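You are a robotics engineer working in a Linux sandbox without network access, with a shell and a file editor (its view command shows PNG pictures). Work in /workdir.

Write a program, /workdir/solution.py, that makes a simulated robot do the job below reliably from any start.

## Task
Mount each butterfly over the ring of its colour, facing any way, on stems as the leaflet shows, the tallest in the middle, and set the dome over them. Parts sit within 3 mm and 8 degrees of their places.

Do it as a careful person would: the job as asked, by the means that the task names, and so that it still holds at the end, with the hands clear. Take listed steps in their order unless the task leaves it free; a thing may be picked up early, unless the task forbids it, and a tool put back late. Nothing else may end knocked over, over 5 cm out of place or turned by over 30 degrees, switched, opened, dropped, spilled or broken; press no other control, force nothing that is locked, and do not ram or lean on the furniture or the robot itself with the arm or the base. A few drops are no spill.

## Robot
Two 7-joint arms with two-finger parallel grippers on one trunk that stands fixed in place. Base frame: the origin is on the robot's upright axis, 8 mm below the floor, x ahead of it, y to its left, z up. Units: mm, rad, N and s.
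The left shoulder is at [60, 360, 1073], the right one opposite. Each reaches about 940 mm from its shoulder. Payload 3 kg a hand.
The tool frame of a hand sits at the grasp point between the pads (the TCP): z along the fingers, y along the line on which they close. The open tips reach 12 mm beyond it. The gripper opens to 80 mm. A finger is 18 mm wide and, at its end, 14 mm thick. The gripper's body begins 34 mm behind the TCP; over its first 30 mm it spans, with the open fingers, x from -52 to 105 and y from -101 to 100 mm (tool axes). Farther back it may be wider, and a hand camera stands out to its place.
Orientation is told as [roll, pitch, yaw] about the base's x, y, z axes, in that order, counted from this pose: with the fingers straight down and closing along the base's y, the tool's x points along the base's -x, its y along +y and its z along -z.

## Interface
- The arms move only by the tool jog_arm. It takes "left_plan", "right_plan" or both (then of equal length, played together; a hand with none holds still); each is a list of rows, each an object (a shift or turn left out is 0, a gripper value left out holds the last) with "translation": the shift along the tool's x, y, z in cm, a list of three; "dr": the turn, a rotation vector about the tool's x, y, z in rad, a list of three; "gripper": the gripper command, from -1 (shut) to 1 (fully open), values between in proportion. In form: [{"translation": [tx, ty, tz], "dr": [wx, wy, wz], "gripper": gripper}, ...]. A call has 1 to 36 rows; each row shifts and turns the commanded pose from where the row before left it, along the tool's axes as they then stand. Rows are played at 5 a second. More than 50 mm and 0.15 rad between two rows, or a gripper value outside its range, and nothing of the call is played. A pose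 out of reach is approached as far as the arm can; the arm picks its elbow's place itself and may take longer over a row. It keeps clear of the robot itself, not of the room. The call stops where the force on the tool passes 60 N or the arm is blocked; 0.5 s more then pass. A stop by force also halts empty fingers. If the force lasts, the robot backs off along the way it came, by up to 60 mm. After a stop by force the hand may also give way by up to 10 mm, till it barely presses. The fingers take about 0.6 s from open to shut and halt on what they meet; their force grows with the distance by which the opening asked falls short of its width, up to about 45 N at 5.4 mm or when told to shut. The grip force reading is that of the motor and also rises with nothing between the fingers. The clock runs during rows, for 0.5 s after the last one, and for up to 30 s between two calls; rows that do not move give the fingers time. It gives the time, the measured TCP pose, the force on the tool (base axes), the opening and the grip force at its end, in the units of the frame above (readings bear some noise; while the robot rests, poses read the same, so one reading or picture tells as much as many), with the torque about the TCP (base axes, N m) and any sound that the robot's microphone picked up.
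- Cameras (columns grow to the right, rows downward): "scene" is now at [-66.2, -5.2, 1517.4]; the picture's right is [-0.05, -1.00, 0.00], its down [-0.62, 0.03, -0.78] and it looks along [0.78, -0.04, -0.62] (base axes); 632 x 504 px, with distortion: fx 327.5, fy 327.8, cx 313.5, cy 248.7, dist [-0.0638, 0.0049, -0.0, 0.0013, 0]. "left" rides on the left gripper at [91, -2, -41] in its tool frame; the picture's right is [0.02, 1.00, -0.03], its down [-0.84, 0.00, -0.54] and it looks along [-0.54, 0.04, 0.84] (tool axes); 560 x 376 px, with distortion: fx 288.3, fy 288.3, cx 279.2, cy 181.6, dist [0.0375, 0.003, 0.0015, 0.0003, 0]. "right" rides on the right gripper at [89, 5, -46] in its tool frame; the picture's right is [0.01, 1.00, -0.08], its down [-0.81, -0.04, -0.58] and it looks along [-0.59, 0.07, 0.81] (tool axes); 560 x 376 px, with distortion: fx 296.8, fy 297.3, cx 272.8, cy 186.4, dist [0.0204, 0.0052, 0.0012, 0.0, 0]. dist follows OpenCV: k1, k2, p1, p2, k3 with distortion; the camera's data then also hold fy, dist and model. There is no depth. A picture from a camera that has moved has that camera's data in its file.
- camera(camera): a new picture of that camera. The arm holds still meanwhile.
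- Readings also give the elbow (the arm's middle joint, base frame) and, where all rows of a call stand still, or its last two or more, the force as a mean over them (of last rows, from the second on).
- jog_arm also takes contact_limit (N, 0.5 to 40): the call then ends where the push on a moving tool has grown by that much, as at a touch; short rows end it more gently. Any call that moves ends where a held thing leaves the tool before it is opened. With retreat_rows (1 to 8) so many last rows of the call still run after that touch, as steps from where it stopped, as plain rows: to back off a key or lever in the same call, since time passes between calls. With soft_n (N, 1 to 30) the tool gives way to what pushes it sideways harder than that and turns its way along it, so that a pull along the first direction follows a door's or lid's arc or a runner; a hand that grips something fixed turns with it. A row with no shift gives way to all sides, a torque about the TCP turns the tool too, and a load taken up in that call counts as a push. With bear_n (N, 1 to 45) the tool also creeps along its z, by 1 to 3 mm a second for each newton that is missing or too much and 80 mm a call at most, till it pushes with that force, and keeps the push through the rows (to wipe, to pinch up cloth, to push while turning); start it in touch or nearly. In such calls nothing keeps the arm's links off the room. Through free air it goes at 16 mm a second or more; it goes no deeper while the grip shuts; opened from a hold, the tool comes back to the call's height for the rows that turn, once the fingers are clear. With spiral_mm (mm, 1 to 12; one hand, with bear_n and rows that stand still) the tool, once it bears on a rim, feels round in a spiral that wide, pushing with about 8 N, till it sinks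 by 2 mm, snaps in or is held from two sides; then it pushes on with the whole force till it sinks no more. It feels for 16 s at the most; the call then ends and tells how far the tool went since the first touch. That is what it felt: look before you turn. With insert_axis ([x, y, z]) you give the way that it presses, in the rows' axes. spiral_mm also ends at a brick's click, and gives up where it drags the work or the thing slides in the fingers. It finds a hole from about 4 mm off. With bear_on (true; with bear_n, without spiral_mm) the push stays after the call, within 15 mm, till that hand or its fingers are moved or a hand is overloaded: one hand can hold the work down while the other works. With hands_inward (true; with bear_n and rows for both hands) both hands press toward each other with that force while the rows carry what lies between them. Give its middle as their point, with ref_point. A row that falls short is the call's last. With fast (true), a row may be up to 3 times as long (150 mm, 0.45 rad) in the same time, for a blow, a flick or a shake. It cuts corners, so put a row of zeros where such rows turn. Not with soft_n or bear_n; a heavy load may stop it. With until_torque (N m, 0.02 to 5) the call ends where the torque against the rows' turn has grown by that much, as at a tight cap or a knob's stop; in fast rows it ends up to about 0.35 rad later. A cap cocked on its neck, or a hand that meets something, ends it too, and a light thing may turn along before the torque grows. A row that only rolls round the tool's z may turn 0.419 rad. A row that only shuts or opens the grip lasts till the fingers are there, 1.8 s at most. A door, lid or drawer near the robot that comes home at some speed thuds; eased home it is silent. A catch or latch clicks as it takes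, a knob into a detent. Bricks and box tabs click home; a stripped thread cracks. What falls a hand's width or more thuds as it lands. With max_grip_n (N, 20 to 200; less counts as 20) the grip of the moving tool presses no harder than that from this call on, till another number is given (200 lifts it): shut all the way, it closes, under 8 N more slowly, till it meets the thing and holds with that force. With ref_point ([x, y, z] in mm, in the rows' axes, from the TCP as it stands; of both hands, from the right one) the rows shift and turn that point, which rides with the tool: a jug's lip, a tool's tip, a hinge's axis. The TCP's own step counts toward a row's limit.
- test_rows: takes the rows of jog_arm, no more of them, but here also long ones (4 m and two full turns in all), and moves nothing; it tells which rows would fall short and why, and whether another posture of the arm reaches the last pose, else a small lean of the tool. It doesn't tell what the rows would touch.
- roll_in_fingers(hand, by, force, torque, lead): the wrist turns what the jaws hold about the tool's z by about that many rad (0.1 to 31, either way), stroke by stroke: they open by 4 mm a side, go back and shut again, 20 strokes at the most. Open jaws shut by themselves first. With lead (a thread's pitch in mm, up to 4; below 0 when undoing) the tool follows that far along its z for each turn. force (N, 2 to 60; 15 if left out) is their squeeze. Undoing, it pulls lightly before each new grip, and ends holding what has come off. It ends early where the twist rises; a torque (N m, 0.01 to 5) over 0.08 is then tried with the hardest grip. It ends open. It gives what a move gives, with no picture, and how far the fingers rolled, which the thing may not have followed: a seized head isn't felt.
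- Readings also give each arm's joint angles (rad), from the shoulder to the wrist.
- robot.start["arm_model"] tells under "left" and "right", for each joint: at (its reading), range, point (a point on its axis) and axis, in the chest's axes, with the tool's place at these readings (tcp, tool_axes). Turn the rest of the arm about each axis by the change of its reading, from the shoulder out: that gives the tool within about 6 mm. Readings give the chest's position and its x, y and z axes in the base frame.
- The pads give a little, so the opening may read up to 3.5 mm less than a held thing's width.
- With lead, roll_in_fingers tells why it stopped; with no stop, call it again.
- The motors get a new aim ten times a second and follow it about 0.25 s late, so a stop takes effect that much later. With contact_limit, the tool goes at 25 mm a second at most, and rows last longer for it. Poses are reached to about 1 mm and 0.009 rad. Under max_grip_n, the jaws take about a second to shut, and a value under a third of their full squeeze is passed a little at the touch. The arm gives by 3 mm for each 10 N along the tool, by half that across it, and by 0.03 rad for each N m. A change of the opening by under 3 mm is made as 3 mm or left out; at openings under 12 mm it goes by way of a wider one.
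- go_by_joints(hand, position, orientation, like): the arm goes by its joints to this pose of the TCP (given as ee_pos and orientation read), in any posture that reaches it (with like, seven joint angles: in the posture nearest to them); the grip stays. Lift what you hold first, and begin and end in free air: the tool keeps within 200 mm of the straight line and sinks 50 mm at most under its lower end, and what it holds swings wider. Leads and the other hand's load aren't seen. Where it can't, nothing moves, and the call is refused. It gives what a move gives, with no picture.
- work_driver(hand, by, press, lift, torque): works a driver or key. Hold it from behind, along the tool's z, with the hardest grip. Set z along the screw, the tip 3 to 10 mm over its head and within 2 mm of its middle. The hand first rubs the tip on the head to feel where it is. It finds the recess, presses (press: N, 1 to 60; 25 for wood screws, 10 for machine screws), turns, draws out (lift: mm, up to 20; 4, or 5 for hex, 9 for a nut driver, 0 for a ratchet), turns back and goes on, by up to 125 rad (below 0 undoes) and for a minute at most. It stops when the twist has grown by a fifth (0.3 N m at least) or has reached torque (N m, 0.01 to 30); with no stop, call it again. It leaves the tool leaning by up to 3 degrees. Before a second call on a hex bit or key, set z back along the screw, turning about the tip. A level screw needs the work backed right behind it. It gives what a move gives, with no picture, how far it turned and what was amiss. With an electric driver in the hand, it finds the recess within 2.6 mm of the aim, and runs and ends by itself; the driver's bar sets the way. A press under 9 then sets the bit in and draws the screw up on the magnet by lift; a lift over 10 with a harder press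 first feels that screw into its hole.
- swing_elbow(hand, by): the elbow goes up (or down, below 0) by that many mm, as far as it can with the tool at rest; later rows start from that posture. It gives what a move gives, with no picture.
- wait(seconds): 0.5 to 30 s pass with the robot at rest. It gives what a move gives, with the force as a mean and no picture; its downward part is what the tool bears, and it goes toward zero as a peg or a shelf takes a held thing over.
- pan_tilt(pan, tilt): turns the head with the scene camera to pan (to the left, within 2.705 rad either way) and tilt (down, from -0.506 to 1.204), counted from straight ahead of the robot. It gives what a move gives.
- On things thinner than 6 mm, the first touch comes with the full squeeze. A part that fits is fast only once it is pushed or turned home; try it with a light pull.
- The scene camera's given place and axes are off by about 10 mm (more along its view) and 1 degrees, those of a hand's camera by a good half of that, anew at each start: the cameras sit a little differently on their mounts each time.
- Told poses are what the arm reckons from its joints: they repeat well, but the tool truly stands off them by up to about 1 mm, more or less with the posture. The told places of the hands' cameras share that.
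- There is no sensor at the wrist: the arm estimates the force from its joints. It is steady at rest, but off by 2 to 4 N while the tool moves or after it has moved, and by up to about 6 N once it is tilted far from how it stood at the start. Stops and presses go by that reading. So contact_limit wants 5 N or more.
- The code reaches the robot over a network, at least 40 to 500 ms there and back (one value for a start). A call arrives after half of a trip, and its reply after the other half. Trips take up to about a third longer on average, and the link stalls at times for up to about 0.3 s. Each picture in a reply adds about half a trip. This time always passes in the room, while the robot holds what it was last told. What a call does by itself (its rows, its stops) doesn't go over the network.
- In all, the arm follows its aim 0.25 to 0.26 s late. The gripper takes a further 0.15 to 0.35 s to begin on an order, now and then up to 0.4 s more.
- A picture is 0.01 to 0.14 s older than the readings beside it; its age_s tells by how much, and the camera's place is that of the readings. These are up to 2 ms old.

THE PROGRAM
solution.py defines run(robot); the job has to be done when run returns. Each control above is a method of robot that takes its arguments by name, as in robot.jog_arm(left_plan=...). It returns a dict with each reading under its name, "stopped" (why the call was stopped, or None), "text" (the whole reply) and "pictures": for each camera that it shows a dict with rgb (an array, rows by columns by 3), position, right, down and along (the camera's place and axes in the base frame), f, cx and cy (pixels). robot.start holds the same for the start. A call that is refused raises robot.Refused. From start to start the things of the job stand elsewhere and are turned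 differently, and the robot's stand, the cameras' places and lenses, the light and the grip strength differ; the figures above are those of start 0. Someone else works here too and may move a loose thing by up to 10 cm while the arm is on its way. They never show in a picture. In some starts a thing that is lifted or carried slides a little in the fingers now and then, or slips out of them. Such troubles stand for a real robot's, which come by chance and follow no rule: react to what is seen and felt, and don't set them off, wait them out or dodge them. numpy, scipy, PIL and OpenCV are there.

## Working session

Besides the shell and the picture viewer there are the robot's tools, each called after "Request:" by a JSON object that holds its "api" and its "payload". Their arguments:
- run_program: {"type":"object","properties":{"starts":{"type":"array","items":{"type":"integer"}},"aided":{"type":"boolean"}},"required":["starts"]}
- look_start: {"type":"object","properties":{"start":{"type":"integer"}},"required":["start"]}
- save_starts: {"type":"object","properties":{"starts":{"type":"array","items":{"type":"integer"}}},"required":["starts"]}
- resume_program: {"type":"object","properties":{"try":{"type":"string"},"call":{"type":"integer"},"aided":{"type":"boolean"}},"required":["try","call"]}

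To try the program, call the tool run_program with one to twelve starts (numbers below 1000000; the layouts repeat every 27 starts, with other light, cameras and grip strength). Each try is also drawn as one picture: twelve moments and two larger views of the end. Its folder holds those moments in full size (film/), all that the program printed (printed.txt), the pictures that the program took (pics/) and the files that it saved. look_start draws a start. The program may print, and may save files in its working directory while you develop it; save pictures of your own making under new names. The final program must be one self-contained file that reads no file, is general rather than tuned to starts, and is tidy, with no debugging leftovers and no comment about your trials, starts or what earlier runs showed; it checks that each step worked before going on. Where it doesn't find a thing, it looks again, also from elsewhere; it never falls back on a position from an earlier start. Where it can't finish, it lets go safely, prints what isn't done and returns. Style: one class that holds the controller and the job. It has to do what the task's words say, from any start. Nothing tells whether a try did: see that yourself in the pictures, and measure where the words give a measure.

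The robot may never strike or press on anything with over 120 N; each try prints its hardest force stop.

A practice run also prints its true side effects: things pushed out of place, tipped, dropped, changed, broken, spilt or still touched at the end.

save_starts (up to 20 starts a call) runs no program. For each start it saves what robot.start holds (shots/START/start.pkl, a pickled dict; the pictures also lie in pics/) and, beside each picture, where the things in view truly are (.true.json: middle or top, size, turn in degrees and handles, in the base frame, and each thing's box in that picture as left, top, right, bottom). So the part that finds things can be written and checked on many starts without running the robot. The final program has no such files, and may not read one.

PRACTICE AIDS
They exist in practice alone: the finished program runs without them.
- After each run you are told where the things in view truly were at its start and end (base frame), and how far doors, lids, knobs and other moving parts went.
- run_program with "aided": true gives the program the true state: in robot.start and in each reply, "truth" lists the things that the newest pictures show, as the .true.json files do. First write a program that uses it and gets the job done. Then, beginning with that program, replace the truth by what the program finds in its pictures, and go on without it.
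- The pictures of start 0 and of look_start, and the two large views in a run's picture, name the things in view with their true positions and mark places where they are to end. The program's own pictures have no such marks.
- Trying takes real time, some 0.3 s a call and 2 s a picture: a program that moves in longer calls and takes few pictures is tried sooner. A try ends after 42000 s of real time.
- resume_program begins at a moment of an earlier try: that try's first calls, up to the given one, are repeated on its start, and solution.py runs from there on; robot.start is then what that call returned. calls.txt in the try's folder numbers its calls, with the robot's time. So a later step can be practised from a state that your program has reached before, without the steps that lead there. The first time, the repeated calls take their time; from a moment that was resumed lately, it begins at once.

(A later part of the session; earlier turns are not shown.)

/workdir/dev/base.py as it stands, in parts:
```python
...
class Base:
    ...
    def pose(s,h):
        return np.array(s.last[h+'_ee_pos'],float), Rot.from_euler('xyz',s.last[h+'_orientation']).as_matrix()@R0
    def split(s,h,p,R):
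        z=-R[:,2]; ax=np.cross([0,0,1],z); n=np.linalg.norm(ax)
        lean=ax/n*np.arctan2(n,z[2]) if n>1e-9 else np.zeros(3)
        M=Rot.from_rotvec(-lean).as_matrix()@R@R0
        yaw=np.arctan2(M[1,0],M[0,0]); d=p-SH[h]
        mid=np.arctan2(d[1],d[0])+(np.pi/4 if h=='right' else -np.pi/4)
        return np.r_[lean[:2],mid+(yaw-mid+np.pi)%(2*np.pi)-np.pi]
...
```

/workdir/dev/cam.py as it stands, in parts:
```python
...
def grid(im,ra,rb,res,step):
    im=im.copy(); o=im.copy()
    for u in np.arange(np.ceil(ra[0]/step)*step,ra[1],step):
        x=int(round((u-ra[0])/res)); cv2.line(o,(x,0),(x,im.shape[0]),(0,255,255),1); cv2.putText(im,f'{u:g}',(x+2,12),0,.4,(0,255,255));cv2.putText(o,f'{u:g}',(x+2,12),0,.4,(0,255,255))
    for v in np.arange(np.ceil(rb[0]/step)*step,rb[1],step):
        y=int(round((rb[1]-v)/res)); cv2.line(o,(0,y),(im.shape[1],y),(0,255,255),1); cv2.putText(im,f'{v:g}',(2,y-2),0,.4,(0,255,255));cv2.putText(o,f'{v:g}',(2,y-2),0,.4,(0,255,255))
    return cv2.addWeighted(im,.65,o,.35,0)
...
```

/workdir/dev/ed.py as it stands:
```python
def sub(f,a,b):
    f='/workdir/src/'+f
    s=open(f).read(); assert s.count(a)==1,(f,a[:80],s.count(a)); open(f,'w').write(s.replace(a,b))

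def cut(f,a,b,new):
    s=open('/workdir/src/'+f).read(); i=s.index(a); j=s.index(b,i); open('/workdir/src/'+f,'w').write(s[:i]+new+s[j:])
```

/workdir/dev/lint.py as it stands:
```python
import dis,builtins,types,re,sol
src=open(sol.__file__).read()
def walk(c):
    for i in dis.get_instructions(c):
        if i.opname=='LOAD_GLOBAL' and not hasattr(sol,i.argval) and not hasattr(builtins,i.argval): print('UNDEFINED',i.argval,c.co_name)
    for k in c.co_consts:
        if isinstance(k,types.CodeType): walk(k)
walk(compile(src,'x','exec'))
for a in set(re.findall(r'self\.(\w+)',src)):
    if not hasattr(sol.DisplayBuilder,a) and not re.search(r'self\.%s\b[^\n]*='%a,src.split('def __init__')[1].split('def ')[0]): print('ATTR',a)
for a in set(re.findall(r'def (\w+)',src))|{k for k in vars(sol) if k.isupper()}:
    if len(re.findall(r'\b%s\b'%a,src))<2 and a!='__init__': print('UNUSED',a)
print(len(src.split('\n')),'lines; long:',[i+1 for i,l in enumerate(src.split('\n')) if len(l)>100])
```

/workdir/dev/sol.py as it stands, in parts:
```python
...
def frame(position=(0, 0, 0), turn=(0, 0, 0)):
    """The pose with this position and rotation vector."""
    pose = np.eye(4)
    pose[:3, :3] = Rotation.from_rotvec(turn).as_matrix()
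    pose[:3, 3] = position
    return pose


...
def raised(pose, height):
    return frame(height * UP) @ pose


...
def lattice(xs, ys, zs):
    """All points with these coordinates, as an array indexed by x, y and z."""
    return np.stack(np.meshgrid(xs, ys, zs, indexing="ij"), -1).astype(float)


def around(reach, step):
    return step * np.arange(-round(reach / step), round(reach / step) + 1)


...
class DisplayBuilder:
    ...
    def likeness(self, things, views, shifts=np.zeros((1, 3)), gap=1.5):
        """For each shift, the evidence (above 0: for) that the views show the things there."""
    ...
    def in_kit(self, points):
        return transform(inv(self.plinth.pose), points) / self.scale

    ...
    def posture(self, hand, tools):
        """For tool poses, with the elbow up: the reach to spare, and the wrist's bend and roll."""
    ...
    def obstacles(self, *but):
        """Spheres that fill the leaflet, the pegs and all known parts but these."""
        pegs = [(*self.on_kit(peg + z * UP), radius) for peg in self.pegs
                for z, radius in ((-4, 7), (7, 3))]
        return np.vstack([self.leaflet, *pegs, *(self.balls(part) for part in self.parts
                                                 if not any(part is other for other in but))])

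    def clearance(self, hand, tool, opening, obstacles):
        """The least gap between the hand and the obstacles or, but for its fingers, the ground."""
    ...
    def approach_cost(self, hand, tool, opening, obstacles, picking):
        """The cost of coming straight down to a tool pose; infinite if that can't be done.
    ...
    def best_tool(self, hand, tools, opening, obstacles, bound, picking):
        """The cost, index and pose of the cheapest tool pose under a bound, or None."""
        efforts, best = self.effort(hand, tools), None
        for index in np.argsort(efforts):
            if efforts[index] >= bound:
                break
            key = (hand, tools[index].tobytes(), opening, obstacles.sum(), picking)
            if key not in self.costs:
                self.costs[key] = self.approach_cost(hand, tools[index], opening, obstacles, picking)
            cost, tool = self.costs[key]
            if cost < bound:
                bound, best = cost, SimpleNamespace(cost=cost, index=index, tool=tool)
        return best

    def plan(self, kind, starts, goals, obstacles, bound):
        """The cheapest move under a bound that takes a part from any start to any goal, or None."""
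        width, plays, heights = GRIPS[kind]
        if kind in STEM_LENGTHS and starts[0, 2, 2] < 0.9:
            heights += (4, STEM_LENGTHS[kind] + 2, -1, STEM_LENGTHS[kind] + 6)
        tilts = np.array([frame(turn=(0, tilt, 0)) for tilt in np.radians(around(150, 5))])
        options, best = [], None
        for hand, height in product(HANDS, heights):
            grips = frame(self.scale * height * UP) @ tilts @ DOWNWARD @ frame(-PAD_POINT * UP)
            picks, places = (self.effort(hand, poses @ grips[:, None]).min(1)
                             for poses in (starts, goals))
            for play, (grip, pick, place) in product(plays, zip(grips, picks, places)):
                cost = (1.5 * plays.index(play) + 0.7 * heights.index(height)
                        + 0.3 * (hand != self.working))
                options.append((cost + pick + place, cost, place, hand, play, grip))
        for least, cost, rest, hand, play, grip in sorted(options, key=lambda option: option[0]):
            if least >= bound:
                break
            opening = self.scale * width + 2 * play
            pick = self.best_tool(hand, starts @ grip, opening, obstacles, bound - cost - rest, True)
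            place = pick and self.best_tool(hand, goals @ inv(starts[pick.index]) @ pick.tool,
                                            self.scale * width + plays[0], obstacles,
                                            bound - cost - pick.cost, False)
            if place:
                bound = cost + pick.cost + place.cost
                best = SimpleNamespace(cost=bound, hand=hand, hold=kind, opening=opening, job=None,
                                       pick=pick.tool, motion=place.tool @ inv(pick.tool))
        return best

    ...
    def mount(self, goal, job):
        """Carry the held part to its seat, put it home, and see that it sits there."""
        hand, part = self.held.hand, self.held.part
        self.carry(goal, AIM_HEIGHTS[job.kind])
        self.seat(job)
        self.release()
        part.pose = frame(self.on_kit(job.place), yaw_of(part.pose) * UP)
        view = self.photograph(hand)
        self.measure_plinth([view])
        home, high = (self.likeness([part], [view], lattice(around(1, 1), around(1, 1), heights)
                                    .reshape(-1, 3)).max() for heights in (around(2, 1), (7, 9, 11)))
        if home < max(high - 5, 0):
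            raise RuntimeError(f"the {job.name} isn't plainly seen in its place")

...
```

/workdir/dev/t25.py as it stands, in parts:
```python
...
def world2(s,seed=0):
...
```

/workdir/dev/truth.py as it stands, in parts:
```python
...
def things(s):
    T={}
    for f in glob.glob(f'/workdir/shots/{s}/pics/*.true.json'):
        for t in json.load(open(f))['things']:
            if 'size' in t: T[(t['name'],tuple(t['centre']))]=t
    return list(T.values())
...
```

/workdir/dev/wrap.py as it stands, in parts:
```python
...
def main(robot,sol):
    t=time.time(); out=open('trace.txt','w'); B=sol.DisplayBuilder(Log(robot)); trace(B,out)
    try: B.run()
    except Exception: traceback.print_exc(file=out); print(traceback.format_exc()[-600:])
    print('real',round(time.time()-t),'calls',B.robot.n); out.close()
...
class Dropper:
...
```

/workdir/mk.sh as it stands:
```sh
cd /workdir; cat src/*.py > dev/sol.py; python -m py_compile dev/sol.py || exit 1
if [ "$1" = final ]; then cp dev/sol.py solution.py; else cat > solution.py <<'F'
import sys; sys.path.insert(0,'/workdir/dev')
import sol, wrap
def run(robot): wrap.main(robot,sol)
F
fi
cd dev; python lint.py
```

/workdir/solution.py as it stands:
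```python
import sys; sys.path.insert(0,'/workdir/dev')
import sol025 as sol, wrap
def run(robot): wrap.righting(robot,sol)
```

Request:
{"api": "run_program", "payload": {"starts": [166,168,172], "aided": true}}

```text
start 166: the program ran to its end; ended at 577 s after 162 calls; force stops 0; side effects: none; picture: runs/025_start166/film.png
truly, at the start (base frame, mm): tall brass stem middle [822.0, -240.0, 878.0], turned -104.0 degrees; enamel butterfly middle [674.0, -72.0, 853.0], turned -95.0 degrees; medium brass stem middle [823.0, -112.0, 866.0], turned 62.0 degrees; enamel butterfly middle [672.0, -231.0, 853.0], turned -95.0 degrees; short brass stem middle [623.0, -115.0, 841.0], turned -28.0 degrees; enamel butterfly middle [674.0, 8.0, 853.0], turned -98.0 degrees; medium brass stem middle [800.0, -69.0, 864.0], turned 107.0 degrees; enamel butterfly middle [748.0, -112.0, 853.0], turned -80.0 degrees; short brass stem middle [860.0, -140.0, 841.0], turned 36.0 degrees; enamel butterfly middle [673.0, -151.0, 853.0], turned -84.0 degrees; medium brass stem middle [822.0, -155.0, 866.0], turned -61.0 degrees; enamel butterfly middle [747.0, -192.0, 853.0], turned -105.0 degrees; short brass stem middle [625.0, 119.0, 841.0], turned 36.0 degrees; enamel butterfly middle [749.0, -33.0, 853.0], turned -77.0 degrees; display dome middle [717.0, 413.0, 906.0], turned 16.0 degrees; butterfly plinth middle [745.0, 157.0, 845.0], turned -90.0 degrees
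truly, at the end (base frame, mm): tall brass stem middle [822.0, -240.0, 878.0], turned -104.0 degrees; enamel butterfly middle [674.0, -71.0, 853.0], turned -95.0 degrees; medium brass stem middle [823.0, -112.0, 866.0], turned 62.0 degrees; enamel butterfly middle [738.0, 29.0, 845.0], turned -159.0 degrees; short brass stem middle [623.0, -115.0, 841.0], turned -28.0 degrees; enamel butterfly middle [678.0, 280.0, 845.0], turned 39.0 degrees; medium brass stem middle [800.0, -69.0, 864.0], turned 107.0 degrees; enamel butterfly middle [748.0, -112.0, 853.0], turned -80.0 degrees; short brass stem middle [860.0, -140.0, 841.0], turned 36.0 degrees; enamel butterfly middle [677.0, -185.0, 845.0], turned -99.0 degrees; medium brass stem middle [822.0, -155.0, 866.0], turned -61.0 degrees; enamel butterfly middle [747.0, -192.0, 853.0], turned -105.0 degrees; short brass stem middle [625.0, 119.0, 841.0], turned 36.0 degrees; enamel butterfly middle [749.0, -33.0, 853.0], turned -77.0 degrees; display dome middle [717.0, 413.0, 906.0], turned 16.0 degrees
truly, parts that move: curling wand switch turns from 0 (shut) to 50 (open) degrees: -0 at the start, -0 to -0 on the way, -0 at the end; roller drawer slides from 0 (shut) to 240 (open) mm: 0 at the start, 0 to 0 on the way, 0 at the end; wide middle drawer slides from 0 (shut) to 240 (open) mm: 0 at the start, 0 to 0 on the way, 0 at the end
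red [('made', 49), ('wings', 0)]
white [('made', 90), ('wings', 0)]
yellow [('made', 58), 'noplan', ('butterfly', 0)]

start 168: the program ran to its end; ended at 385 s after 115 calls; force stops 0; side effects: none; picture: runs/025_start168/film.png
truly, at the start (base frame, mm): tall brass stem middle [730.0, -88.0, 864.0], turned -40.0 degrees; enamel butterfly middle [683.0, -134.0, 842.0], turned -84.0 degrees; medium brass stem middle [735.0, 12.0, 853.0], turned 63.0 degrees; enamel butterfly middle [679.0, -209.0, 842.0], turned -108.0 degrees; short brass stem middle [727.0, -263.0, 841.0], turned 66.0 degrees; enamel butterfly middle [605.0, -243.0, 842.0], turned -85.0 degrees; medium brass stem middle [737.0, -125.0, 853.0], turned 7.0 degrees; enamel butterfly middle [610.0, -167.0, 842.0], turned -87.0 degrees; short brass stem middle [797.0, -205.0, 830.0], turned -22.0 degrees; enamel butterfly middle [688.0, -58.0, 842.0], turned -82.0 degrees; medium brass stem middle [730.0, -158.0, 853.0], turned 22.0 degrees; enamel butterfly middle [619.0, -15.0, 842.0], turned -103.0 degrees; short brass stem middle [773.0, -338.0, 830.0], turned -167.0 degrees; enamel butterfly middle [614.0, -91.0, 842.0], turned -99.0 degrees; display dome middle [741.0, 396.0, 893.0], turned -166.0 degrees; butterfly plinth middle [694.0, 123.0, 834.0], turned -94.0 degrees
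truly, at the end (base frame, mm): tall brass stem middle [730.0, -88.0, 864.0], turned -40.0 degrees; enamel butterfly middle [683.0, -134.0, 842.0], turned -84.0 degrees; medium brass stem middle [735.0, 12.0, 853.0], turned 63.0 degrees; enamel butterfly middle [679.0, -209.0, 842.0], turned -108.0 degrees; short brass stem middle [727.0, -263.0, 841.0], turned 66.0 degrees; enamel butterfly middle [605.0, -243.0, 842.0], turned -85.0 degrees; medium brass stem middle [737.0, -125.0, 853.0], turned 7.0 degrees; enamel butterfly middle [704.0, 269.0, 835.0], turned 39.0 degrees; short brass stem middle [797.0, -205.0, 830.0], turned -22.0 degrees; enamel butterfly middle [695.0, -13.0, 835.0], turned 99.0 degrees; medium brass stem middle [730.0, -158.0, 853.0], turned 22.0 degrees; enamel butterfly middle [619.0, -15.0, 842.0], turned -103.0 degrees; short brass stem middle [773.0, -338.0, 830.0], turned -167.0 degrees; enamel butterfly middle [614.0, -91.0, 842.0], turned -99.0 degrees; display dome middle [741.0, 396.0, 893.0], turned -166.0 degrees
truly, parts that move: curling wand switch turns from 0 (shut) to 50 (open) degrees: -0 at the start, -0 to -0 on the way, -0 at the end; roller drawer slides from 0 (shut) to 240 (open) mm: 0 at the start, 0 to 0 on the way, 0 at the end; wide middle drawer slides from 0 (shut) to 240 (open) mm: 43.5 at the start, 43.5 to 43.5 on the way, 43.5 at the end
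white [('made', 49), ('wings', 0)]
blue ['noplan']
green [('made', 58), 'noplan', ('butterfly', 0)]

start 172: the program ran to its end; ended at 692 s after 210 calls; force stops 0; side effects: none; picture: runs/025_start172/film.png
truly, at the start (base frame, mm): tall brass stem middle [771.0, 295.0, 877.0], turned -101.0 degrees; enamel butterfly middle [777.0, 70.0, 854.0], turned -91.0 degrees; medium brass stem middle [862.0, 41.0, 867.0], turned 60.0 degrees; enamel butterfly middle [674.0, 171.0, 854.0], turned -82.0 degrees; short brass stem middle [627.0, 156.0, 842.0], turned -120.0 degrees; enamel butterfly middle [712.0, 13.0, 854.0], turned -92.0 degrees; medium brass stem middle [832.0, 168.0, 867.0], turned -40.0 degrees; enamel butterfly middle [758.0, 149.0, 854.0], turned -67.0 degrees; short brass stem middle [798.0, 217.0, 854.0], turned -74.0 degrees; enamel butterfly middle [693.0, 92.0, 854.0], turned -71.0 degrees; medium brass stem middle [842.0, 125.0, 867.0], turned -46.0 degrees; enamel butterfly middle [655.0, 250.0, 854.0], turned -86.0 degrees; short brass stem middle [802.0, 176.0, 854.0], turned -67.0 degrees; enamel butterfly middle [739.0, 227.0, 854.0], turned -58.0 degrees; display dome middle [682.0, 741.0, 905.0], turned -15.0 degrees; butterfly plinth middle [689.0, 415.0, 846.0], turned -77.0 degrees
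truly, at the end (base frame, mm): tall brass stem middle [771.0, 295.0, 877.0], turned -101.0 degrees; enamel butterfly middle [746.0, 31.0, 846.0], turned 41.0 degrees; medium brass stem middle [862.0, 41.0, 867.0], turned 60.0 degrees; enamel butterfly middle [674.0, 171.0, 854.0], turned -82.0 degrees; short brass stem middle [627.0, 156.0, 842.0], turned -120.0 degrees; enamel butterfly middle [549.0, 613.0, 846.0], turned -100.0 degrees; medium brass stem middle [832.0, 168.0, 867.0], turned -40.0 degrees; enamel butterfly middle [758.0, 149.0, 854.0], turned -67.0 degrees; short brass stem middle [798.0, 217.0, 854.0], turned -74.0 degrees; enamel butterfly middle [693.0, 92.0, 854.0], turned -71.0 degrees; medium brass stem middle [842.0, 125.0, 867.0], turned -46.0 degrees; enamel butterfly middle [591.0, 518.0, 846.0], turned 161.0 degrees; short brass stem middle [802.0, 176.0, 854.0], turned -67.0 degrees; enamel butterfly middle [739.0, 227.0, 854.0], turned -58.0 degrees; display dome middle [682.0, 741.0, 905.0], turned -15.0 degrees
truly, parts that move: roller drawer slides from 0 (shut) to 240 (open) mm: 0 at the start, 0 to 0 on the way, 0 at the end; wide middle drawer slides from 0 (shut) to 240 (open) mm: 0 at the start, 0 to 0 on the way, 0 at the end; curling wand switch turns from 0 (shut) to 50 (open) degrees: -0 at the start, -0 to -0 on the way, -0 at the end
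purple [('made', 46), ('wings', 0)]
yellow [('made', 90), ('wings', 0)]
blue [('made', 58), 'noplan', ('butterfly', 0)]
```

```bash
cd /workdir/dev; python - <<'E'
from t25 import *
import json
for d in sorted(glob.glob('/workdir/shots/*')):
    s=int(d.split('/')[-1])
    if s%27==23:
        T=things(s)
        print(s,[(t['centre'],t['yaw'],t.get('tilt')) for t in T if 'short' in t['name'] and t['centre'][0]>880],end='; ')
B=world2(23); p=[p for p in B.parts if p.pose[2,2]<.5][0]; print(B.in_kit(p.pose[:3,3])); B.margin=-3
B.parts=[q for q in B.parts if q.kind in('butterfly','dome')]
for dx in (35,55):
  for tilt in range(-150,-50,10):
    tool=frame((dx,0,0))@p.pose@HALF_TURN@frame(-1*UP)@frame(turn=(0,-np.radians(tilt),0))@DOWNWARD@frame(-PAD_POINT*UP); tool=raised(tool,3)
    print(dx,tool[:3,2].round(1),[(np.round(B.posture('right',T_),1).tolist(),round(B.clearance('right',T_,18,B.obstacles(p))),round(B.clearance('right',T_,18,B.leaflet[:0]))) for T_ in (tool,tool@HALF_TURN)]) if tool[0,2]>.2 else 0
E
```

```text
23 [([905.0, -239.0, 819.0], -96.0, 90)]; 2723 [([935.0, -244.0, 819.0], -79.0, 90)]; 2750 [([973.0, -249.0, 819.0], 109.0, 90)]; 2777 [([922.0, -235.0, 819.0], -99.0, 90)]; 2804 [([920.0, -233.0, 819.0], 83.0, 90)]; 2831 [([937.0, -228.0, 819.0], 95.0, 90)]; 2858 [([960.0, -237.0, 819.0], -70.0, 90)]; 2885 [([950.0, -238.0, 819.0], -80.0, 90)]; 2912 [([925.0, -242.0, 819.0], -95.0, 90)]; 2939 [([959.0, -249.0, 819.0], 116.0, 90)]; 2966 [([945.0, -237.0, 819.0], -78.0, 90)]; 2993 [([907.0, -237.0, 819.0], -92.0, 90)]; 3020 []; 3047 [([937.0, -229.0, 819.0], -64.0, 92)]; 3074 [([930.0, -237.0, 819.0], -88.0, 90)]; 50 [([915.0, -241.0, 819.0], -96.0, 90)]; 77 [([943.0, -237.0, 819.0], -89.0, 90)]; [ 155.6 -251.   -27.4]
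35 [ 0.9 -0.1 -0.5] [([-17.8, 0.0, 0.6], -16, -16), ([-17.8, 0.0, 3.7], -84, -84)]
35 [ 0.8 -0.1 -0.6] [([-12.9, 0.4, 1.3], -13, 1), ([-12.9, 0.4, -1.9], -66, -66)]
35 [ 0.6 -0.1 -0.8] [([14.5, 0.3, 2.4], -13, 14), ([14.5, 0.3, -0.8], -46, -46)]
35 [ 0.5 -0.1 -0.9] [([2.4, 0.6, 2.7], -14, 22), ([2.4, 0.6, -0.5], -25, -25)]
35 [ 0.3 -0.  -0.9] [([-19.9, 0.9, 2.8], -14, 25), ([-19.9, 0.9, -0.3], -13, -4)]
55 [ 0.9 -0.1 -0.5] [([-27.8, 0.0, 0.8], -14, -11), ([-27.8, 0.0, -2.3], -71, -71)]
55 [ 0.8 -0.1 -0.6] [([-10.7, 0.4, 1.8], -14, 2), ([-10.7, 0.4, -1.4], -52, -52)]
55 [ 0.6 -0.1 -0.8] [([-2.2, 0.4, 2.5], -14, 14), ([-2.2, 0.4, -0.6], -46, -46)]
55 [ 0.5 -0.1 -0.9] [([-16.8, 0.7, 2.7], -14, 22), ([-16.8, 0.7, -0.4], -25, -25)]
55 [ 0.3 -0.  -0.9] [([-39.6, 0.9, 2.8], -14, 25), ([-39.6, 0.9, -0.3], -14, -4)]
```

```bash
cd /workdir; sh mk.sh; ls runs | tail -3; awk 'length>100{print FILENAME": "$0}' src/*.py; sed -n '/def take(/,/def carried/p;/def advance/,$p' src/g_job.py
```

```text
1482 lines; long: [835, 860, 1321]
025_start166
025_start168
025_start172
src/e_plan.py:                 self.costs[key] = self.approach_cost(hand, tools[index], opening, obstacles, picking)
src/e_plan.py:             pick = self.best_tool(hand, starts @ grip, opening, obstacles, bound - cost - rest, True)
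src/g_job.py:                                     .reshape(-1, 3)).max() for heights in (around(2, 1), (7, 9, 11)))
    def take(self, part, move):
        """Grasp a part, and note how it sits in the fingers."""
        hand, pick = move.hand, self.close_in(part, move)
        if Rotation.from_matrix((inv(pick) @ move.pick)[:3, :3]).magnitude() > 0.4:
            raise RuntimeError(f"the {part.kind} part is turned otherwise than it seemed")
        self.descend(hand, pick, 5, 10)
        miss = inv(self.tool(hand)) @ pick
        if norm(miss[:3, 3]) > 6:
            raise RuntimeError(f"the fingers can't get down to the {part.kind} part")
        if part.pose[2, 2] < 0.4 and pick[2, 3] < self.ground(self.middle(part)) + 18:
            self.descend(hand, raised(pick, -5), 1, 5)
        self.play(hand, [], opening=0, rest=1, max_grip_n=45 if part.kind == "dome" else 25)
        if abs(self.reading[hand + "_width"] + 1 - self.scale * GRIPS[move.hold][0]) > 3:
            self.play(hand, [], opening=move.opening, rest=1)
            self.forget(part)
            raise RuntimeError(f"the fingers didn't close on the {part.kind} part")
        # The jaws centre and square the part, so only a miss within the pads' plane remains.
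        miss = inv(self.tool(hand)) @ pick
        miss = frame(miss[:3, 3] * (1, 0, 1), (0, np.arctan2(miss[0, 2], miss[2, 2]), 0))
        self.held = SimpleNamespace(hand=hand, part=part, hold=move.hold, origin=part.pose,
                                    pose=miss @ inv(pick) @ part.pose)

    def carried(self):
    def advance(self):
        """Make one move in the first unfinished step."""
        names = [job.name for job in self.open_jobs()]
        step = next(step for step in self.steps if any(job.name in names for job in step))
        if names == ["dome"]:
            self.inspect(self.plinth.pose[:3, 3])
            if len(self.open_jobs()) != 1:
                return
        jobs = [job for job in step if job.name in names]
        move = (self.next_move(jobs, MARGINS[0]) or self.next_move(jobs, MARGINS[1])
                or self.easing_move(jobs))
        if not move:
            why = "can't be reached" if self.loose_parts(jobs[0]) else "isn't found"
            for part in self.loose_parts(jobs[0]):
                self.forget(part)
            raise RuntimeError(f"the {jobs[0].name} {why}")
        goal = move.motion @ move.part.pose
        self.take(move.part, move)
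        if move.job:
            self.mount(goal, move.job)
        else:
            self.set_down(goal)

    def let_go(self):
        """Stand the held part on a free spot of the tray."""
        hand, part = self.held.hand, self.held.part
        poses = np.array([pose for rest in self.rests(part, np.eye(4))
                          for pose in alike(part.kind, rest)] + [self.held.origin])
        place = self.best_tool(hand, poses @ inv(self.held.pose), self.reading[hand + "_width"] + 8,
                               self.obstacles(part), np.inf, False)
        self.set_down(poses[place.index if place else -1])

    def recover(self):
        """After a trouble, free the hand and look again."""
        if self.held:
            self.let_go()
        if self.working:
            self.inspect(self.tool(self.working)[:3, 3])

    def withdraw(self):
        """Put down what may still be held, and take the hands out of the way."""
        with suppress(RuntimeError, self.robot.Refused):
            if self.held:
                self.let_go()
        with suppress(RuntimeError, self.robot.Refused):
            if self.held:
                drop = self.carried()[2, 3] - self.on_kit((0, 0, DESK[4]))[2]
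                self.descend(self.held.hand, raised(self.tool(self.held.hand), -drop), 4, 7)
                self.release()
        with suppress(RuntimeError, self.robot.Refused):
            self.work_with(None)

    def run(self):
        """Build the display, and print what isn't done."""
        for hand in sorted(HANDS, key=lambda hand: -abs(self.tool(hand)[1, 3])):
            self.play(hand, self.between(hand, self.tool(hand), frame(PARKED[hand]) @ DOWNWARD))
        troubled = False
        for _ in range(MOST_MOVES):
            try:
                if not self.steps:
                    self.survey()
                    troubled = bool(self.missing())
                elif troubled:
                    self.recover()
                    troubled = False
                elif self.open_jobs():
                    self.advance()
                else:
                    break
            except (RuntimeError, self.robot.Refused) as trouble:
                print(f"Trouble: {trouble}")
                troubled, self.troubles = True, self.troubles + 1
            if self.troubles > MOST_TROUBLES:
                break
        self.withdraw()
        left_over = [job.name for job in self.open_jobs()] if self.steps else ["all of it"]
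        print(f"Not done: {', '.join(left_over)}" if left_over else "The display is complete.")


def run(robot):
    DisplayBuilder(robot).run()
```

```bash
cd /workdir/dev; cat > /tmp/e.py <<'E'
from ed import *
sub('e_plan.py','''            key = (hand, tools[index].tobytes(), opening, obstacles.sum(), picking)
            if key not in self.costs:
                self.costs[key] = self.approach_cost(hand, tools[index], opening, obstacles, picking)
''','''            tool = tools[index]
            key = (hand, tool.tobytes(), opening, obstacles.sum(), picking)
            if key not in self.costs:
                self.costs[key] = self.approach_cost(hand, tool, opening, obstacles, picking)
''')
sub('e_plan.py','''            pick = self.best_tool(hand, starts @ grip, opening, obstacles, bound - cost - rest, True)
''','''            pick = self.best_tool(hand, starts @ grip, opening, obstacles, bound - cost - rest,
                                  picking=True)
''')
sub('e_plan.py','bound - cost - pick.cost, False)','bound - cost - pick.cost, picking=False)')
sub('g_job.py','self.obstacles(part), np.inf, False)','self.obstacles(part), np.inf, picking=False)')
cut('g_job.py','        home, high = (self.likeness','        if home <','''        shifts = [lattice(around(1, 1), around(1, 1), zs) for zs in (around(2, 1), (7, 9, 11))]
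        home, high = (self.likeness([part], [view], grid.reshape(-1, 3)).max() for grid in shifts)
''')
E
PYTHONPATH=. python /tmp/e.py; cd ..; sh mk.sh; cp dev/sol.py dev/sol026.py; cat > solution.py <<'F'
import sys; sys.path.insert(0,'/workdir/dev')
import sol026 as sol, wrap
sol.MOST_TROUBLES=10
def chance(s):
    hit=s.k<4 and s.rng.random()<(0.35 if 27<s.w<36 else 0.3 if s.w<20 else 0); s.k+=hit; return hit
def run(robot): wrap.main(wrap.Dropper(robot,chance),sol)
F
cp solution.py dev/dropstub.py
```

```text
1484 lines; long: []
```

Request:
{"api": "run_program", "payload": {"starts": [164,170,172,174,178,180], "aided": true}}

```text
start 164: the program ran to its end; ended at 1029 s after 306 calls; force stops 0; side effects: none; picture: runs/026_start164/film.png
truly, at the start (base frame, mm): tall brass stem middle [807.0, -211.0, 871.0], turned -104.0 degrees; enamel butterfly middle [653.0, -214.0, 846.0], turned -97.0 degrees; medium brass stem middle [762.0, -357.0, 857.0], turned 32.0 degrees; enamel butterfly middle [692.0, -61.0, 846.0], turned -112.0 degrees; short brass stem middle [796.0, -70.0, 846.0], turned 154.0 degrees; enamel butterfly middle [673.0, -138.0, 846.0], turned -113.0 degrees; medium brass stem middle [817.0, -170.0, 859.0], turned -179.0 degrees; enamel butterfly middle [634.0, -290.0, 846.0], turned -100.0 degrees; short brass stem middle [798.0, -116.0, 846.0], turned -117.0 degrees; enamel butterfly middle [735.0, -194.0, 846.0], turned -95.0 degrees; medium brass stem middle [796.0, -252.0, 859.0], turned 164.0 degrees; enamel butterfly middle [715.0, -270.0, 846.0], turned -119.0 degrees; short brass stem middle [810.0, -361.0, 834.0], turned 103.0 degrees; enamel butterfly middle [754.0, -118.0, 846.0], turned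 -91.0 degrees; display dome middle [794.0, 281.0, 899.0], turned -4.0 degrees; butterfly plinth middle [795.0, 66.0, 838.0], turned -104.0 degrees
truly, at the end (base frame, mm): tall brass stem middle [798.0, 69.0, 878.0], turned 172.0 degrees; enamel butterfly middle [655.0, -211.0, 846.0], turned -97.0 degrees; medium brass stem middle [786.0, 22.0, 867.0], turned 41.0 degrees; enamel butterfly middle [694.0, -58.0, 846.0], turned -112.0 degrees; short brass stem middle [706.0, -11.0, 832.0], turned 49.0 degrees; enamel butterfly middle [674.0, -134.0, 846.0], turned -113.0 degrees; medium brass stem middle [846.0, 83.0, 867.0], turned 100.0 degrees; enamel butterfly middle [635.0, -287.0, 846.0], turned -100.0 degrees; short brass stem middle [718.0, 0.0, 832.0], turned 77.0 degrees; enamel butterfly middle [736.0, -191.0, 846.0], turned -95.0 degrees; medium brass stem middle [762.0, 105.0, 867.0], turned 164.0 degrees; enamel butterfly middle [717.0, -267.0, 846.0], turned -119.0 degrees; short brass stem middle [751.0, 57.0, 855.0], turned 122.0 degrees; enamel butterfly middle [749.0, -131.0, 839.0], turned -97.0 degrees; display dome middle [796.0, 284.0, 899.0], turned -5.0 degrees
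truly, parts that move: curling wand switch turns from 0 (shut) to 50 (open) degrees: -0 at the start, -0 to -0 on the way, -0 at the end
Trouble: the tall part left the fingers
Trouble: the short part isn't where it was seen
Trouble: the fingers didn't close on the short part
Trouble: the fingers didn't close on the short part
Trouble: the fingers didn't close on the short part
Trouble: the short stem of the yellow ring can't be reached
Trouble: the short part left the fingers
Trouble: the fingers can't get down to the short part
Trouble: the fingers can't get down to the short part
Trouble: the fingers didn't close on the short part
Trouble: the short stem of the yellow ring can't be reached
Not done: short stem of the yellow ring, short stem of the white ring, yellow butterfly, white butterfly, orange butterfly, green butterfly, red butterfly, purple butterfly, blue butterfly, dome
real 2473 calls 305

start 170: the program ran to its end; ended at 1482 s after 401 calls; force stops 0; side effects: none; picture: runs/026_start170/film.png
truly, at the start (base frame, mm): tall brass stem middle [738.0, -159.0, 869.0], turned -93.0 degrees; enamel butterfly middle [663.0, -156.0, 844.0], turned -83.0 degrees; medium brass stem middle [709.0, -279.0, 855.0], turned -82.0 degrees; enamel butterfly middle [589.0, -111.0, 844.0], turned -98.0 degrees; short brass stem middle [532.0, -209.0, 832.0], turned 96.0 degrees; enamel butterfly middle [594.0, -31.0, 844.0], turned -101.0 degrees; medium brass stem middle [741.0, -116.0, 857.0], turned -93.0 degrees; enamel butterfly middle [667.0, -76.0, 844.0], turned -80.0 degrees; short brass stem middle [547.0, -172.0, 843.0], turned -176.0 degrees; enamel butterfly middle [658.0, -236.0, 844.0], turned -108.0 degrees;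 medium brass stem middle [736.0, -202.0, 857.0], turned -93.0 degrees; enamel butterfly middle [581.0, -272.0, 844.0], turned -90.0 degrees; short brass stem middle [687.0, -299.0, 843.0], turned -158.0 degrees; enamel butterfly middle [585.0, -192.0, 844.0], turned -86.0 degrees; display dome middle [648.0, 407.0, 898.0], turned -83.0 degrees; butterfly plinth middle [673.0, 117.0, 836.0], turned -93.0 degrees
truly, at the end (base frame, mm): tall brass stem middle [673.0, 117.0, 877.0], turned -73.0 degrees; enamel butterfly middle [663.0, -156.0, 844.0], turned -83.0 degrees; medium brass stem middle [670.0, 66.0, 865.0], turned -71.0 degrees; enamel butterfly middle [592.0, -95.0, 841.0], turned -151.0 degrees; short brass stem middle [716.0, 90.0, 853.0], turned -103.0 degrees; enamel butterfly middle [592.0, -46.0, 842.0], turned -60.0 degrees; medium brass stem middle [630.0, 146.0, 865.0], turned -112.0 degrees; enamel butterfly middle [667.0, -76.0, 844.0], turned -80.0 degrees; enamel butterfly middle [658.0, -236.0, 844.0], turned -108.0 degrees; medium brass stem middle [718.0, 141.0, 865.0], turned -93.0 degrees; enamel butterfly middle [581.0, -272.0, 844.0], turned -90.0 degrees; short brass stem middle [628.0, 94.0, 853.0], turned -29.0 degrees; enamel butterfly middle [583.0, -207.0, 841.0], turned -59.0 degrees; display dome middle [648.0, 406.0, 898.0], turned -83.0 degrees
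truly, parts that move: curling wand switch turns from 0 (shut) to 50 (open) degrees: -0 at the start, -0 to -0 on the way, -0 at the end; roller drawer slides from 0 (shut) to 240 (open) mm: 0 at the start, 0 to 0 on the way, 0 at the end; wide middle drawer slides from 0 (shut) to 240 (open) mm: 0 at the start, 0 to 0 on the way, 0 at the end
Trouble: the short part left the fingers
Trouble: the short part left the fingers
Trouble: the short part left the fingers
Trouble: the fingers can't get down to the short part
Trouble: the fingers can't get down to the short part
Trouble: the short part left the fingers
Trouble: the fingers can't get down to the short part
Trouble: the fingers didn't close on the short part
Trouble: the fingers didn't close on the short part
Trouble: the short stem of the yellow ring isn't plainly seen in its place
Trouble: the short part isn't where it was seen
Not done: short stem of the white ring, yellow butterfly, white butterfly, orange butterfly, green butterfly, red butterfly, purple butterfly, blue butterfly, dome
real 3528 calls 397

start 172: the program ran to its end; ended at 1097 s after 425 calls; force stops 0; side effects: none; picture: runs/026_start172/film.png
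truly, at the start (base frame, mm): tall brass stem middle [771.0, 295.0, 877.0], turned -101.0 degrees; enamel butterfly middle [777.0, 70.0, 854.0], turned -91.0 degrees; medium brass stem middle [862.0, 41.0, 867.0], turned 60.0 degrees; enamel butterfly middle [674.0, 171.0, 854.0], turned -82.0 degrees; short brass stem middle [627.0, 156.0, 842.0], turned -120.0 degrees; enamel butterfly middle [712.0, 13.0, 854.0], turned -92.0 degrees; medium brass stem middle [832.0, 168.0, 867.0], turned -40.0 degrees; enamel butterfly middle [758.0, 149.0, 854.0], turned -67.0 degrees; short brass stem middle [798.0, 217.0, 854.0], turned -74.0 degrees; enamel butterfly middle [693.0, 92.0, 854.0], turned -71.0 degrees; medium brass stem middle [842.0, 125.0, 867.0], turned -46.0 degrees; enamel butterfly middle [655.0, 250.0, 854.0], turned -86.0 degrees; short brass stem middle [802.0, 176.0, 854.0], turned -67.0 degrees; enamel butterfly middle [739.0, 227.0, 854.0], turned -58.0 degrees; display dome middle [682.0, 741.0, 905.0], turned -15.0 degrees; butterfly plinth middle [689.0, 415.0, 846.0], turned -77.0 degrees
truly, at the end (base frame, mm): tall brass stem middle [689.0, 415.0, 887.0], turned -81.0 degrees; enamel butterfly middle [690.0, 415.0, 933.0], turned 20.0 degrees; medium brass stem middle [700.0, 365.0, 875.0], turned 30.0 degrees; enamel butterfly middle [701.0, 365.0, 910.0], turned -20.0 degrees; enamel butterfly middle [738.0, 401.0, 886.0], turned 130.0 degrees; medium brass stem middle [727.0, 451.0, 875.0], turned -9.0 degrees; enamel butterfly middle [726.0, 451.0, 910.0], turned 50.0 degrees; enamel butterfly middle [677.0, 465.0, 886.0], turned 100.0 degrees; medium brass stem middle [640.0, 430.0, 875.0], turned -130.0 degrees; enamel butterfly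 middle [640.0, 430.0, 910.0], turned -10.0 degrees; short brass stem middle [677.0, 465.0, 863.0], turned 57.0 degrees; enamel butterfly middle [652.0, 379.0, 886.0], turned 40.0 degrees; display dome middle [688.0, 416.0, 922.0], turned -35.0 degrees
truly, parts that move: curling wand switch turns from 0 (shut) to 50 (open) degrees: -0 at the start, -0 to -0 on the way, -0 at the end; wide middle drawer slides from 0 (shut) to 240 (open) mm: 0 at the start, 0 to 0 on the way, 0 at the end; roller drawer slides from 0 (shut) to 240 (open) mm: 0 at the start, 0 to 0 on the way, 0 at the end
Trouble: the medium part left the fingers
Trouble: the medium part left the fingers
Trouble: the short part left the fingers
Trouble: the short part left the fingers
Trouble: the short part left the fingers
Trouble: the short stem of the orange ring isn't plainly seen in its place
Trouble: the butterfly part left the fingers
The display is complete.
real 1948 calls 421

start 174: the program ran to its end; ended at 1012 s after 401 calls; force stops 0; side effects: none; picture: runs/026_start174/film.png
truly, at the start (base frame, mm): tall brass stem middle [842.0, 79.0, 880.0], turned -72.0 degrees; enamel butterfly middle [702.0, 50.0, 857.0], turned -71.0 degrees; medium brass stem middle [795.0, 188.0, 867.0], turned 2.0 degrees; enamel butterfly middle [762.0, 105.0, 857.0], turned -92.0 degrees; short brass stem middle [627.0, 113.0, 845.0], turned -86.0 degrees; enamel butterfly middle [723.0, 252.0, 857.0], turned -62.0 degrees; medium brass stem middle [741.0, 298.0, 867.0], turned 168.0 degrees; enamel butterfly middle [742.0, 179.0, 857.0], turned -65.0 degrees; short brass stem middle [865.0, 192.0, 845.0], turned 49.0 degrees; enamel butterfly middle [664.0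, 198.0, 857.0], turned -81.0 degrees; medium brass stem middle [821.0, 158.0, 869.0], turned -75.0 degrees; enamel butterfly middle [645.0, 271.0, 857.0], turned -84.0 degrees; short brass stem middle [778.0, 242.0, 856.0], turned -134.0 degrees; enamel butterfly middle [683.0, 124.0, 857.0], turned -73.0 degrees; display dome middle [608.0, 702.0, 907.0], turned 155.0 degrees; butterfly plinth middle [673.0, 427.0, 849.0], turned -75.0 degrees
truly, at the end (base frame, mm): tall brass stem middle [673.0, 426.0, 887.0], turned -12.0 degrees; enamel butterfly middle [673.0, 427.0, 931.0], turned 30.0 degrees; medium brass stem middle [708.0, 460.0, 876.0], turned 22.0 degrees; enamel butterfly middle [685.0, 379.0, 908.0], turned -20.0 degrees; enamel butterfly middle [720.0, 414.0, 886.0], turned -20.0 degrees; medium brass stem middle [685.0, 379.0, 876.0], turned 138.0 degrees; enamel butterfly middle [707.0, 460.0, 908.0], turned 40.0 degrees; enamel butterfly middle [661.0, 474.0, 886.0], turned 120.0 degrees; medium brass stem middle [627.0, 439.0, 876.0], turned -55.0 degrees; enamel butterfly middle [627.0, 439.0, 908.0], turned 0.0 degrees; short brass stem middle [661.0, 474.0, 865.0], turned -24.0 degrees; enamel butterfly middle [639.0, 393.0, 886.0], turned 40.0 degrees; display dome middle [672.0, 426.0, 920.0], turned 135.0 degrees
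truly, parts that move: curling wand switch turns from 0 (shut) to 50 (open) degrees: -0 at the start, -0 to -0 on the way, -0 at the end; roller drawer slides from 0 (shut) to 240 (open) mm: 0 at the start, 0 to 0 on the way, 0 at the end; wide middle drawer slides from 0 (shut) to 240 (open) mm: 0 at the start, 0 to 0 on the way, 0 at the end
Trouble: the short part left the fingers
Trouble: the short part left the fingers
Trouble: the fingers didn't close on the short part
Trouble: the short stem of the orange ring isn't plainly seen in its place
Trouble: the butterfly part left the fingers
Trouble: the butterfly part isn't where it was seen
Trouble: the butterfly part left the fingers
The display is complete.
real 1861 calls 397

start 178: the program ran to its end; ended at 948 s after 385 calls; force stops 0; side effects: none; picture: runs/026_start178/film.png
truly, at the start (base frame, mm): tall brass stem middle [811.0, -253.0, 869.0], turned -61.0 degrees; enamel butterfly middle [737.0, -243.0, 845.0], turned -88.0 degrees; medium brass stem middle [765.0, -374.0, 856.0], turned 112.0 degrees; enamel butterfly middle [681.0, -114.0, 845.0], turned -106.0 degrees; short brass stem middle [779.0, -129.0, 844.0], turned -172.0 degrees; enamel butterfly middle [657.0, -272.0, 845.0], turned -91.0 degrees; medium brass stem middle [794.0, -227.0, 856.0], turned 146.0 degrees; enamel butterfly middle [646.0, -350.0, 845.0], turned -94.0 degrees; short brass stem middle [732.0, -368.0, 844.0], turned 67.0 degrees; enamel butterfly middle [749.0, -164.0, 845.0], turned -86.0 degrees; medium brass stem middle [805.0, -295.0, 858.0], turned 116.0 degrees; enamel butterfly middle [726.0, -322.0, 845.0], turned -113.0 degrees; short brass stem middle [643.0, -35.0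, 833.0], turned -151.0 degrees; enamel butterfly middle [669.0, -193.0, 845.0], turned -114.0 degrees; display dome middle [824.0, 248.0, 898.0], turned -33.0 degrees; rose face cloth middle [681.0, -636.0, 816.0], its own corners [[771.0, -786.0, 817.0], [831.0, -555.0, 817.0], [597.0, -492.0, 817.0], [538.0, -724.0, 817.0]], 100% lying open
truly, at the end (base frame, mm): tall brass stem middle [772.0, 24.0, 877.0], turned 79.0 degrees; enamel butterfly middle [772.0, 25.0, 923.0], turned -130.0 degrees; medium brass stem middle [764.0, -25.0, 866.0], turned 142.0 degrees; enamel butterfly middle [764.0, -26.0, 899.0], turned 67.0 degrees; short brass stem middle [812.0, -7.0, 854.0], turned 158.0 degrees; enamel butterfly middle [812.0, -7.0, 876.0], turned -110.0 degrees; medium brass stem middle [732.0, 57.0, 866.0], turned -161.0 degrees; enamel butterfly middle [819.0, 44.0, 899.0], turned -150.0 degrees; short brass stem middle [725.0, 6.0, 854.0], turned 7.0 degrees; enamel butterfly middle [779.0, 75.0, 876.0], turned -130.0 degrees; medium brass stem middle [819.0, 43.0, 866.0], turned 127.0 degrees; enamel butterfly middle [732.0, 57.0, 899.0], turned -160.0 degrees; enamel butterfly middle [726.0, 6.0, 876.0], turned -160.0 degrees; display dome middle [773.0, 25.0, 912.0], turned -52.0 degrees
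truly, parts that move: curling wand switch turns from 0 (shut) to 50 (open) degrees: -0 at the start, -0 to -0 on the way, -0 at the end; roller drawer slides from 0 (shut) to 240 (open) mm: 33.9 at the start, 33.9 to 33.9 on the way, 33.9 at the end
Trouble: the medium part left the fingers
Trouble: the medium part left the fingers
Trouble: the tall part left the fingers
Trouble: the medium part left the fingers
Trouble: the butterfly part left the fingers
The display is complete.
real 1495 calls 381

start 180: the program ran to its end; ended at 1002 s after 330 calls; force stops 0; side effects: none; picture: runs/026_start180/film.png
truly, at the start (base frame, mm): tall brass stem middle [735.0, -315.0, 864.0], turned -114.0 degrees; enamel butterfly middle [712.0, -88.0, 842.0], turned -87.0 degrees; medium brass stem middle [771.0, -176.0, 854.0], turned 54.0 degrees; enamel butterfly middle [609.0, -267.0, 842.0], turned -85.0 degrees; short brass stem middle [588.0, -63.0, 830.0], turned -82.0 degrees; enamel butterfly middle [687.0, -241.0, 842.0], turned -114.0 degrees; medium brass stem middle [755.0, -145.0, 853.0], turned 124.0 degrees; enamel butterfly middle [621.0, -191.0, 842.0], turned -93.0 degrees; short brass stem middle [654.0, -340.0, 830.0], turned -111.0 degrees; enamel butterfly middle [634.0, -114.0, 842.0], turned -106.0 degrees; medium brass stem middle [764.0, -217.0, 854.0], turned -100.0 degrees; enamel butterfly middle [647.0, -38.0, 842.0], turned -109.0 degrees; short brass stem middle [791.0, -295.0, 830.0], turned -8.0 degrees; enamel butterfly middle [699.0, -164.0, 842.0], turned -91.0 degrees; display dome middle [765.0, 400.0, 894.0], turned -41.0 degrees; butterfly plinth middle [739.0, 95.0, 834.0], turned -100.0 degrees
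truly, at the end (base frame, mm): tall brass stem middle [739.0, 94.0, 873.0], turned -83.0 degrees; enamel butterfly middle [715.0, -77.0, 839.0], turned -148.0 degrees; medium brass stem middle [731.0, 46.0, 862.0], turned 113.0 degrees; enamel butterfly middle [608.0, -267.0, 842.0], turned -85.0 degrees; short brass stem middle [777.0, 63.0, 851.0], turned -82.0 degrees; enamel butterfly middle [750.0, -125.0, 833.0], turned -100.0 degrees; medium brass stem middle [701.0, 125.0, 862.0], turned 142.0 degrees; enamel butterfly middle [621.0, -191.0, 842.0], turned -93.0 degrees; enamel butterfly middle [748.0, 142.0, 872.0], turned 80.0 degrees; medium brass stem middle [785.0, 112.0, 862.0], turned -110.0 degrees; enamel butterfly middle [647.0, -39.0, 842.0], turned -110.0 degrees; enamel butterfly middle [722.0, -160.0, 839.0], turned -70.0 degrees; display dome middle [764.0, 400.0, 894.0], turned -41.0 degrees
truly, parts that move: curling wand switch turns from 0 (shut) to 50 (open) degrees: -0 at the start, -0 to -0 on the way, -0 at the end; roller drawer slides from 0 (shut) to 240 (open) mm: 0 at the start, 0 to 0 on the way, 0 at the end; wide middle drawer slides from 0 (shut) to 240 (open) mm: 27.2 at the start, 27.2 to 27.2 on the way, 27.2 at the end
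Trouble: the short part isn't where it was seen
Trouble: the fingers can't get down to the short part
Trouble: the fingers can't get down to the short part
Trouble: the fingers can't get down to the short part
Trouble: the fingers can't get down to the short part
Trouble: the fingers can't get down to the short part
Trouble: the fingers can't get down to the short part
Trouble: the butterfly part left the fingers
Trouble: the fingers didn't close on the butterfly part
Trouble: the fingers can't get down to the butterfly part
Not done: yellow butterfly, orange butterfly, green butterfly, red butterfly, purple butterfly, blue butterfly, dome
real 2148 calls 329
```

```bash
cd /workdir; for s in 180 164; do echo == $s; grep "detect 3" runs/026_start$s/trace.txt | head -1 | cut -c1-260; grep -v "inhand\|TRUE\|fit plinth" runs/026_start$s/trace.txt | grep -m1 -B5 -A13 "isn't where" | cut -c1-165; done
```

```text
== 180
[28 56] detect 3 short 11 (28,) t[65, -410, -10]:281 m[57, -237, -10]:200 m[78, -307, -8]:183 m[78, -265, -8]:181 s[118, -380, -21]:152 s[-11, -449, -21]:147 s[-123, -183, -21]:115
[120 222]   fit short 0.78 [62, 67] d [0. 0. 0.] [0. 0. 0.]
[122 226]   held w 10.3
[125 233]   lower [ 0.2  0.2 -0.1] [0.9, -0.3, 0.9]
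[127 236] TAKE short  left  cost 1.2 [(-15, -40), (-15, -100)] [  40.2 -129.8   -9.7]
[131 246]   FORGET short [  40.2 -129.8   -9.7]
[131 246] !! close_in RuntimeError("the short part isn't where it was seen")
[139 263] detect 1 short 4 (60,) s[-8, -146, -16]L:144
[139 263] planned 62
[139 263] planned 44
[139 263] TAKE short  left RELAY cost 16.3 [(15, 82), (15, 43)] [  -7.8 -146.2  -15.9]
[144 307]   slide short 63 [0. 0. 0.]
[144 307]   fit short 0.78 [61, 45] d [-0.1 -0.4  0. ] [ 0.5  0.  -0. ]
[144 307]   fit short 0.78 [61, 44] d [-0.  0.  0.] [-0.1  0.   0. ]
[145 309]   play left [ -0.   -2.6 -19.4   0.5   0.   -0.1] stopped in row 8 (left hand): the force on the tool changed by as much as w 24.0 [2.5, 0.6, 1.4]
[145 309] !! take RuntimeError("the fingers can't get down to the short part")
[151 324] planned 48
[151 324] planned 83
[151 324] TAKE short  left RELAY cost 17.3 [(15, 81), (15, 42)] [  -7.9 -146.6  -15.9]
[157 366]   slide short 64 [0. 1. 0.]
== 164
[28 56] detect 3 short 11 (28,) t[78, -265, -8]:257 m[71, -416, -10]:213 m[78, -307, -8]:161 m[78, -223, -8]:173 s[33, -131, -10]:163 s[48, -175, -10]:133 s[118, -409, -21]:103
[112 257]   lower [ 0.3  0.1 -0.3] [0.6, 1.3, 1.4]
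[115 260]   DONE short stem of the orange ring
[115 260] planned 45
[115 260] TAKE short  right RELAY cost 5.6 [(0, 10), (0, 30)] [  47.6 -174.8   -9.7]
[117 279]   FORGET short [  47.6 -174.8   -9.7]
[117 279] !! close_in RuntimeError("the short part isn't where it was seen")
[125 290] detect 1 short 4 (60,) s[-1, -168, -16]L:120
[125 290] planned 84
[125 290] TAKE short  left RELAY cost 18.3 [(-10, -49), (-10, -29)] [  -0.8 -167.9  -15.9]
[131 334]   slide short 71 [0. 0. 0.]
[131 334]   fit short 0.60 [62, 63] d [-0.1  0.2  0. ] [ 0.2  0.  -0. ]
[131 334]   fit short 0.62 [62, 63] d [-0.  0.  0.] [-0. -0.  0.]
[134 340]   held w 10.2
[137 347]   lower [ 0.5 -0.   0.6] [0.8, 1.1, 0.5]
[139 350] planned 64
[139 350] TAKE short  right  cost 7.8 [(-30, -29), (60, -100)] [ -62.9 -101.7  -15.9]
[145 388]   slide short 62 [2. 5. 0.]
[145 388]   fit short 0.51 [63, 48] d [-0.5  0.3  0. ] [-0.3 -0.   0. ]
[145 388]   fit short 0.50 [63, 48] d [-1.1  0.7  0. ] [-0.5 -0.   0. ]
```

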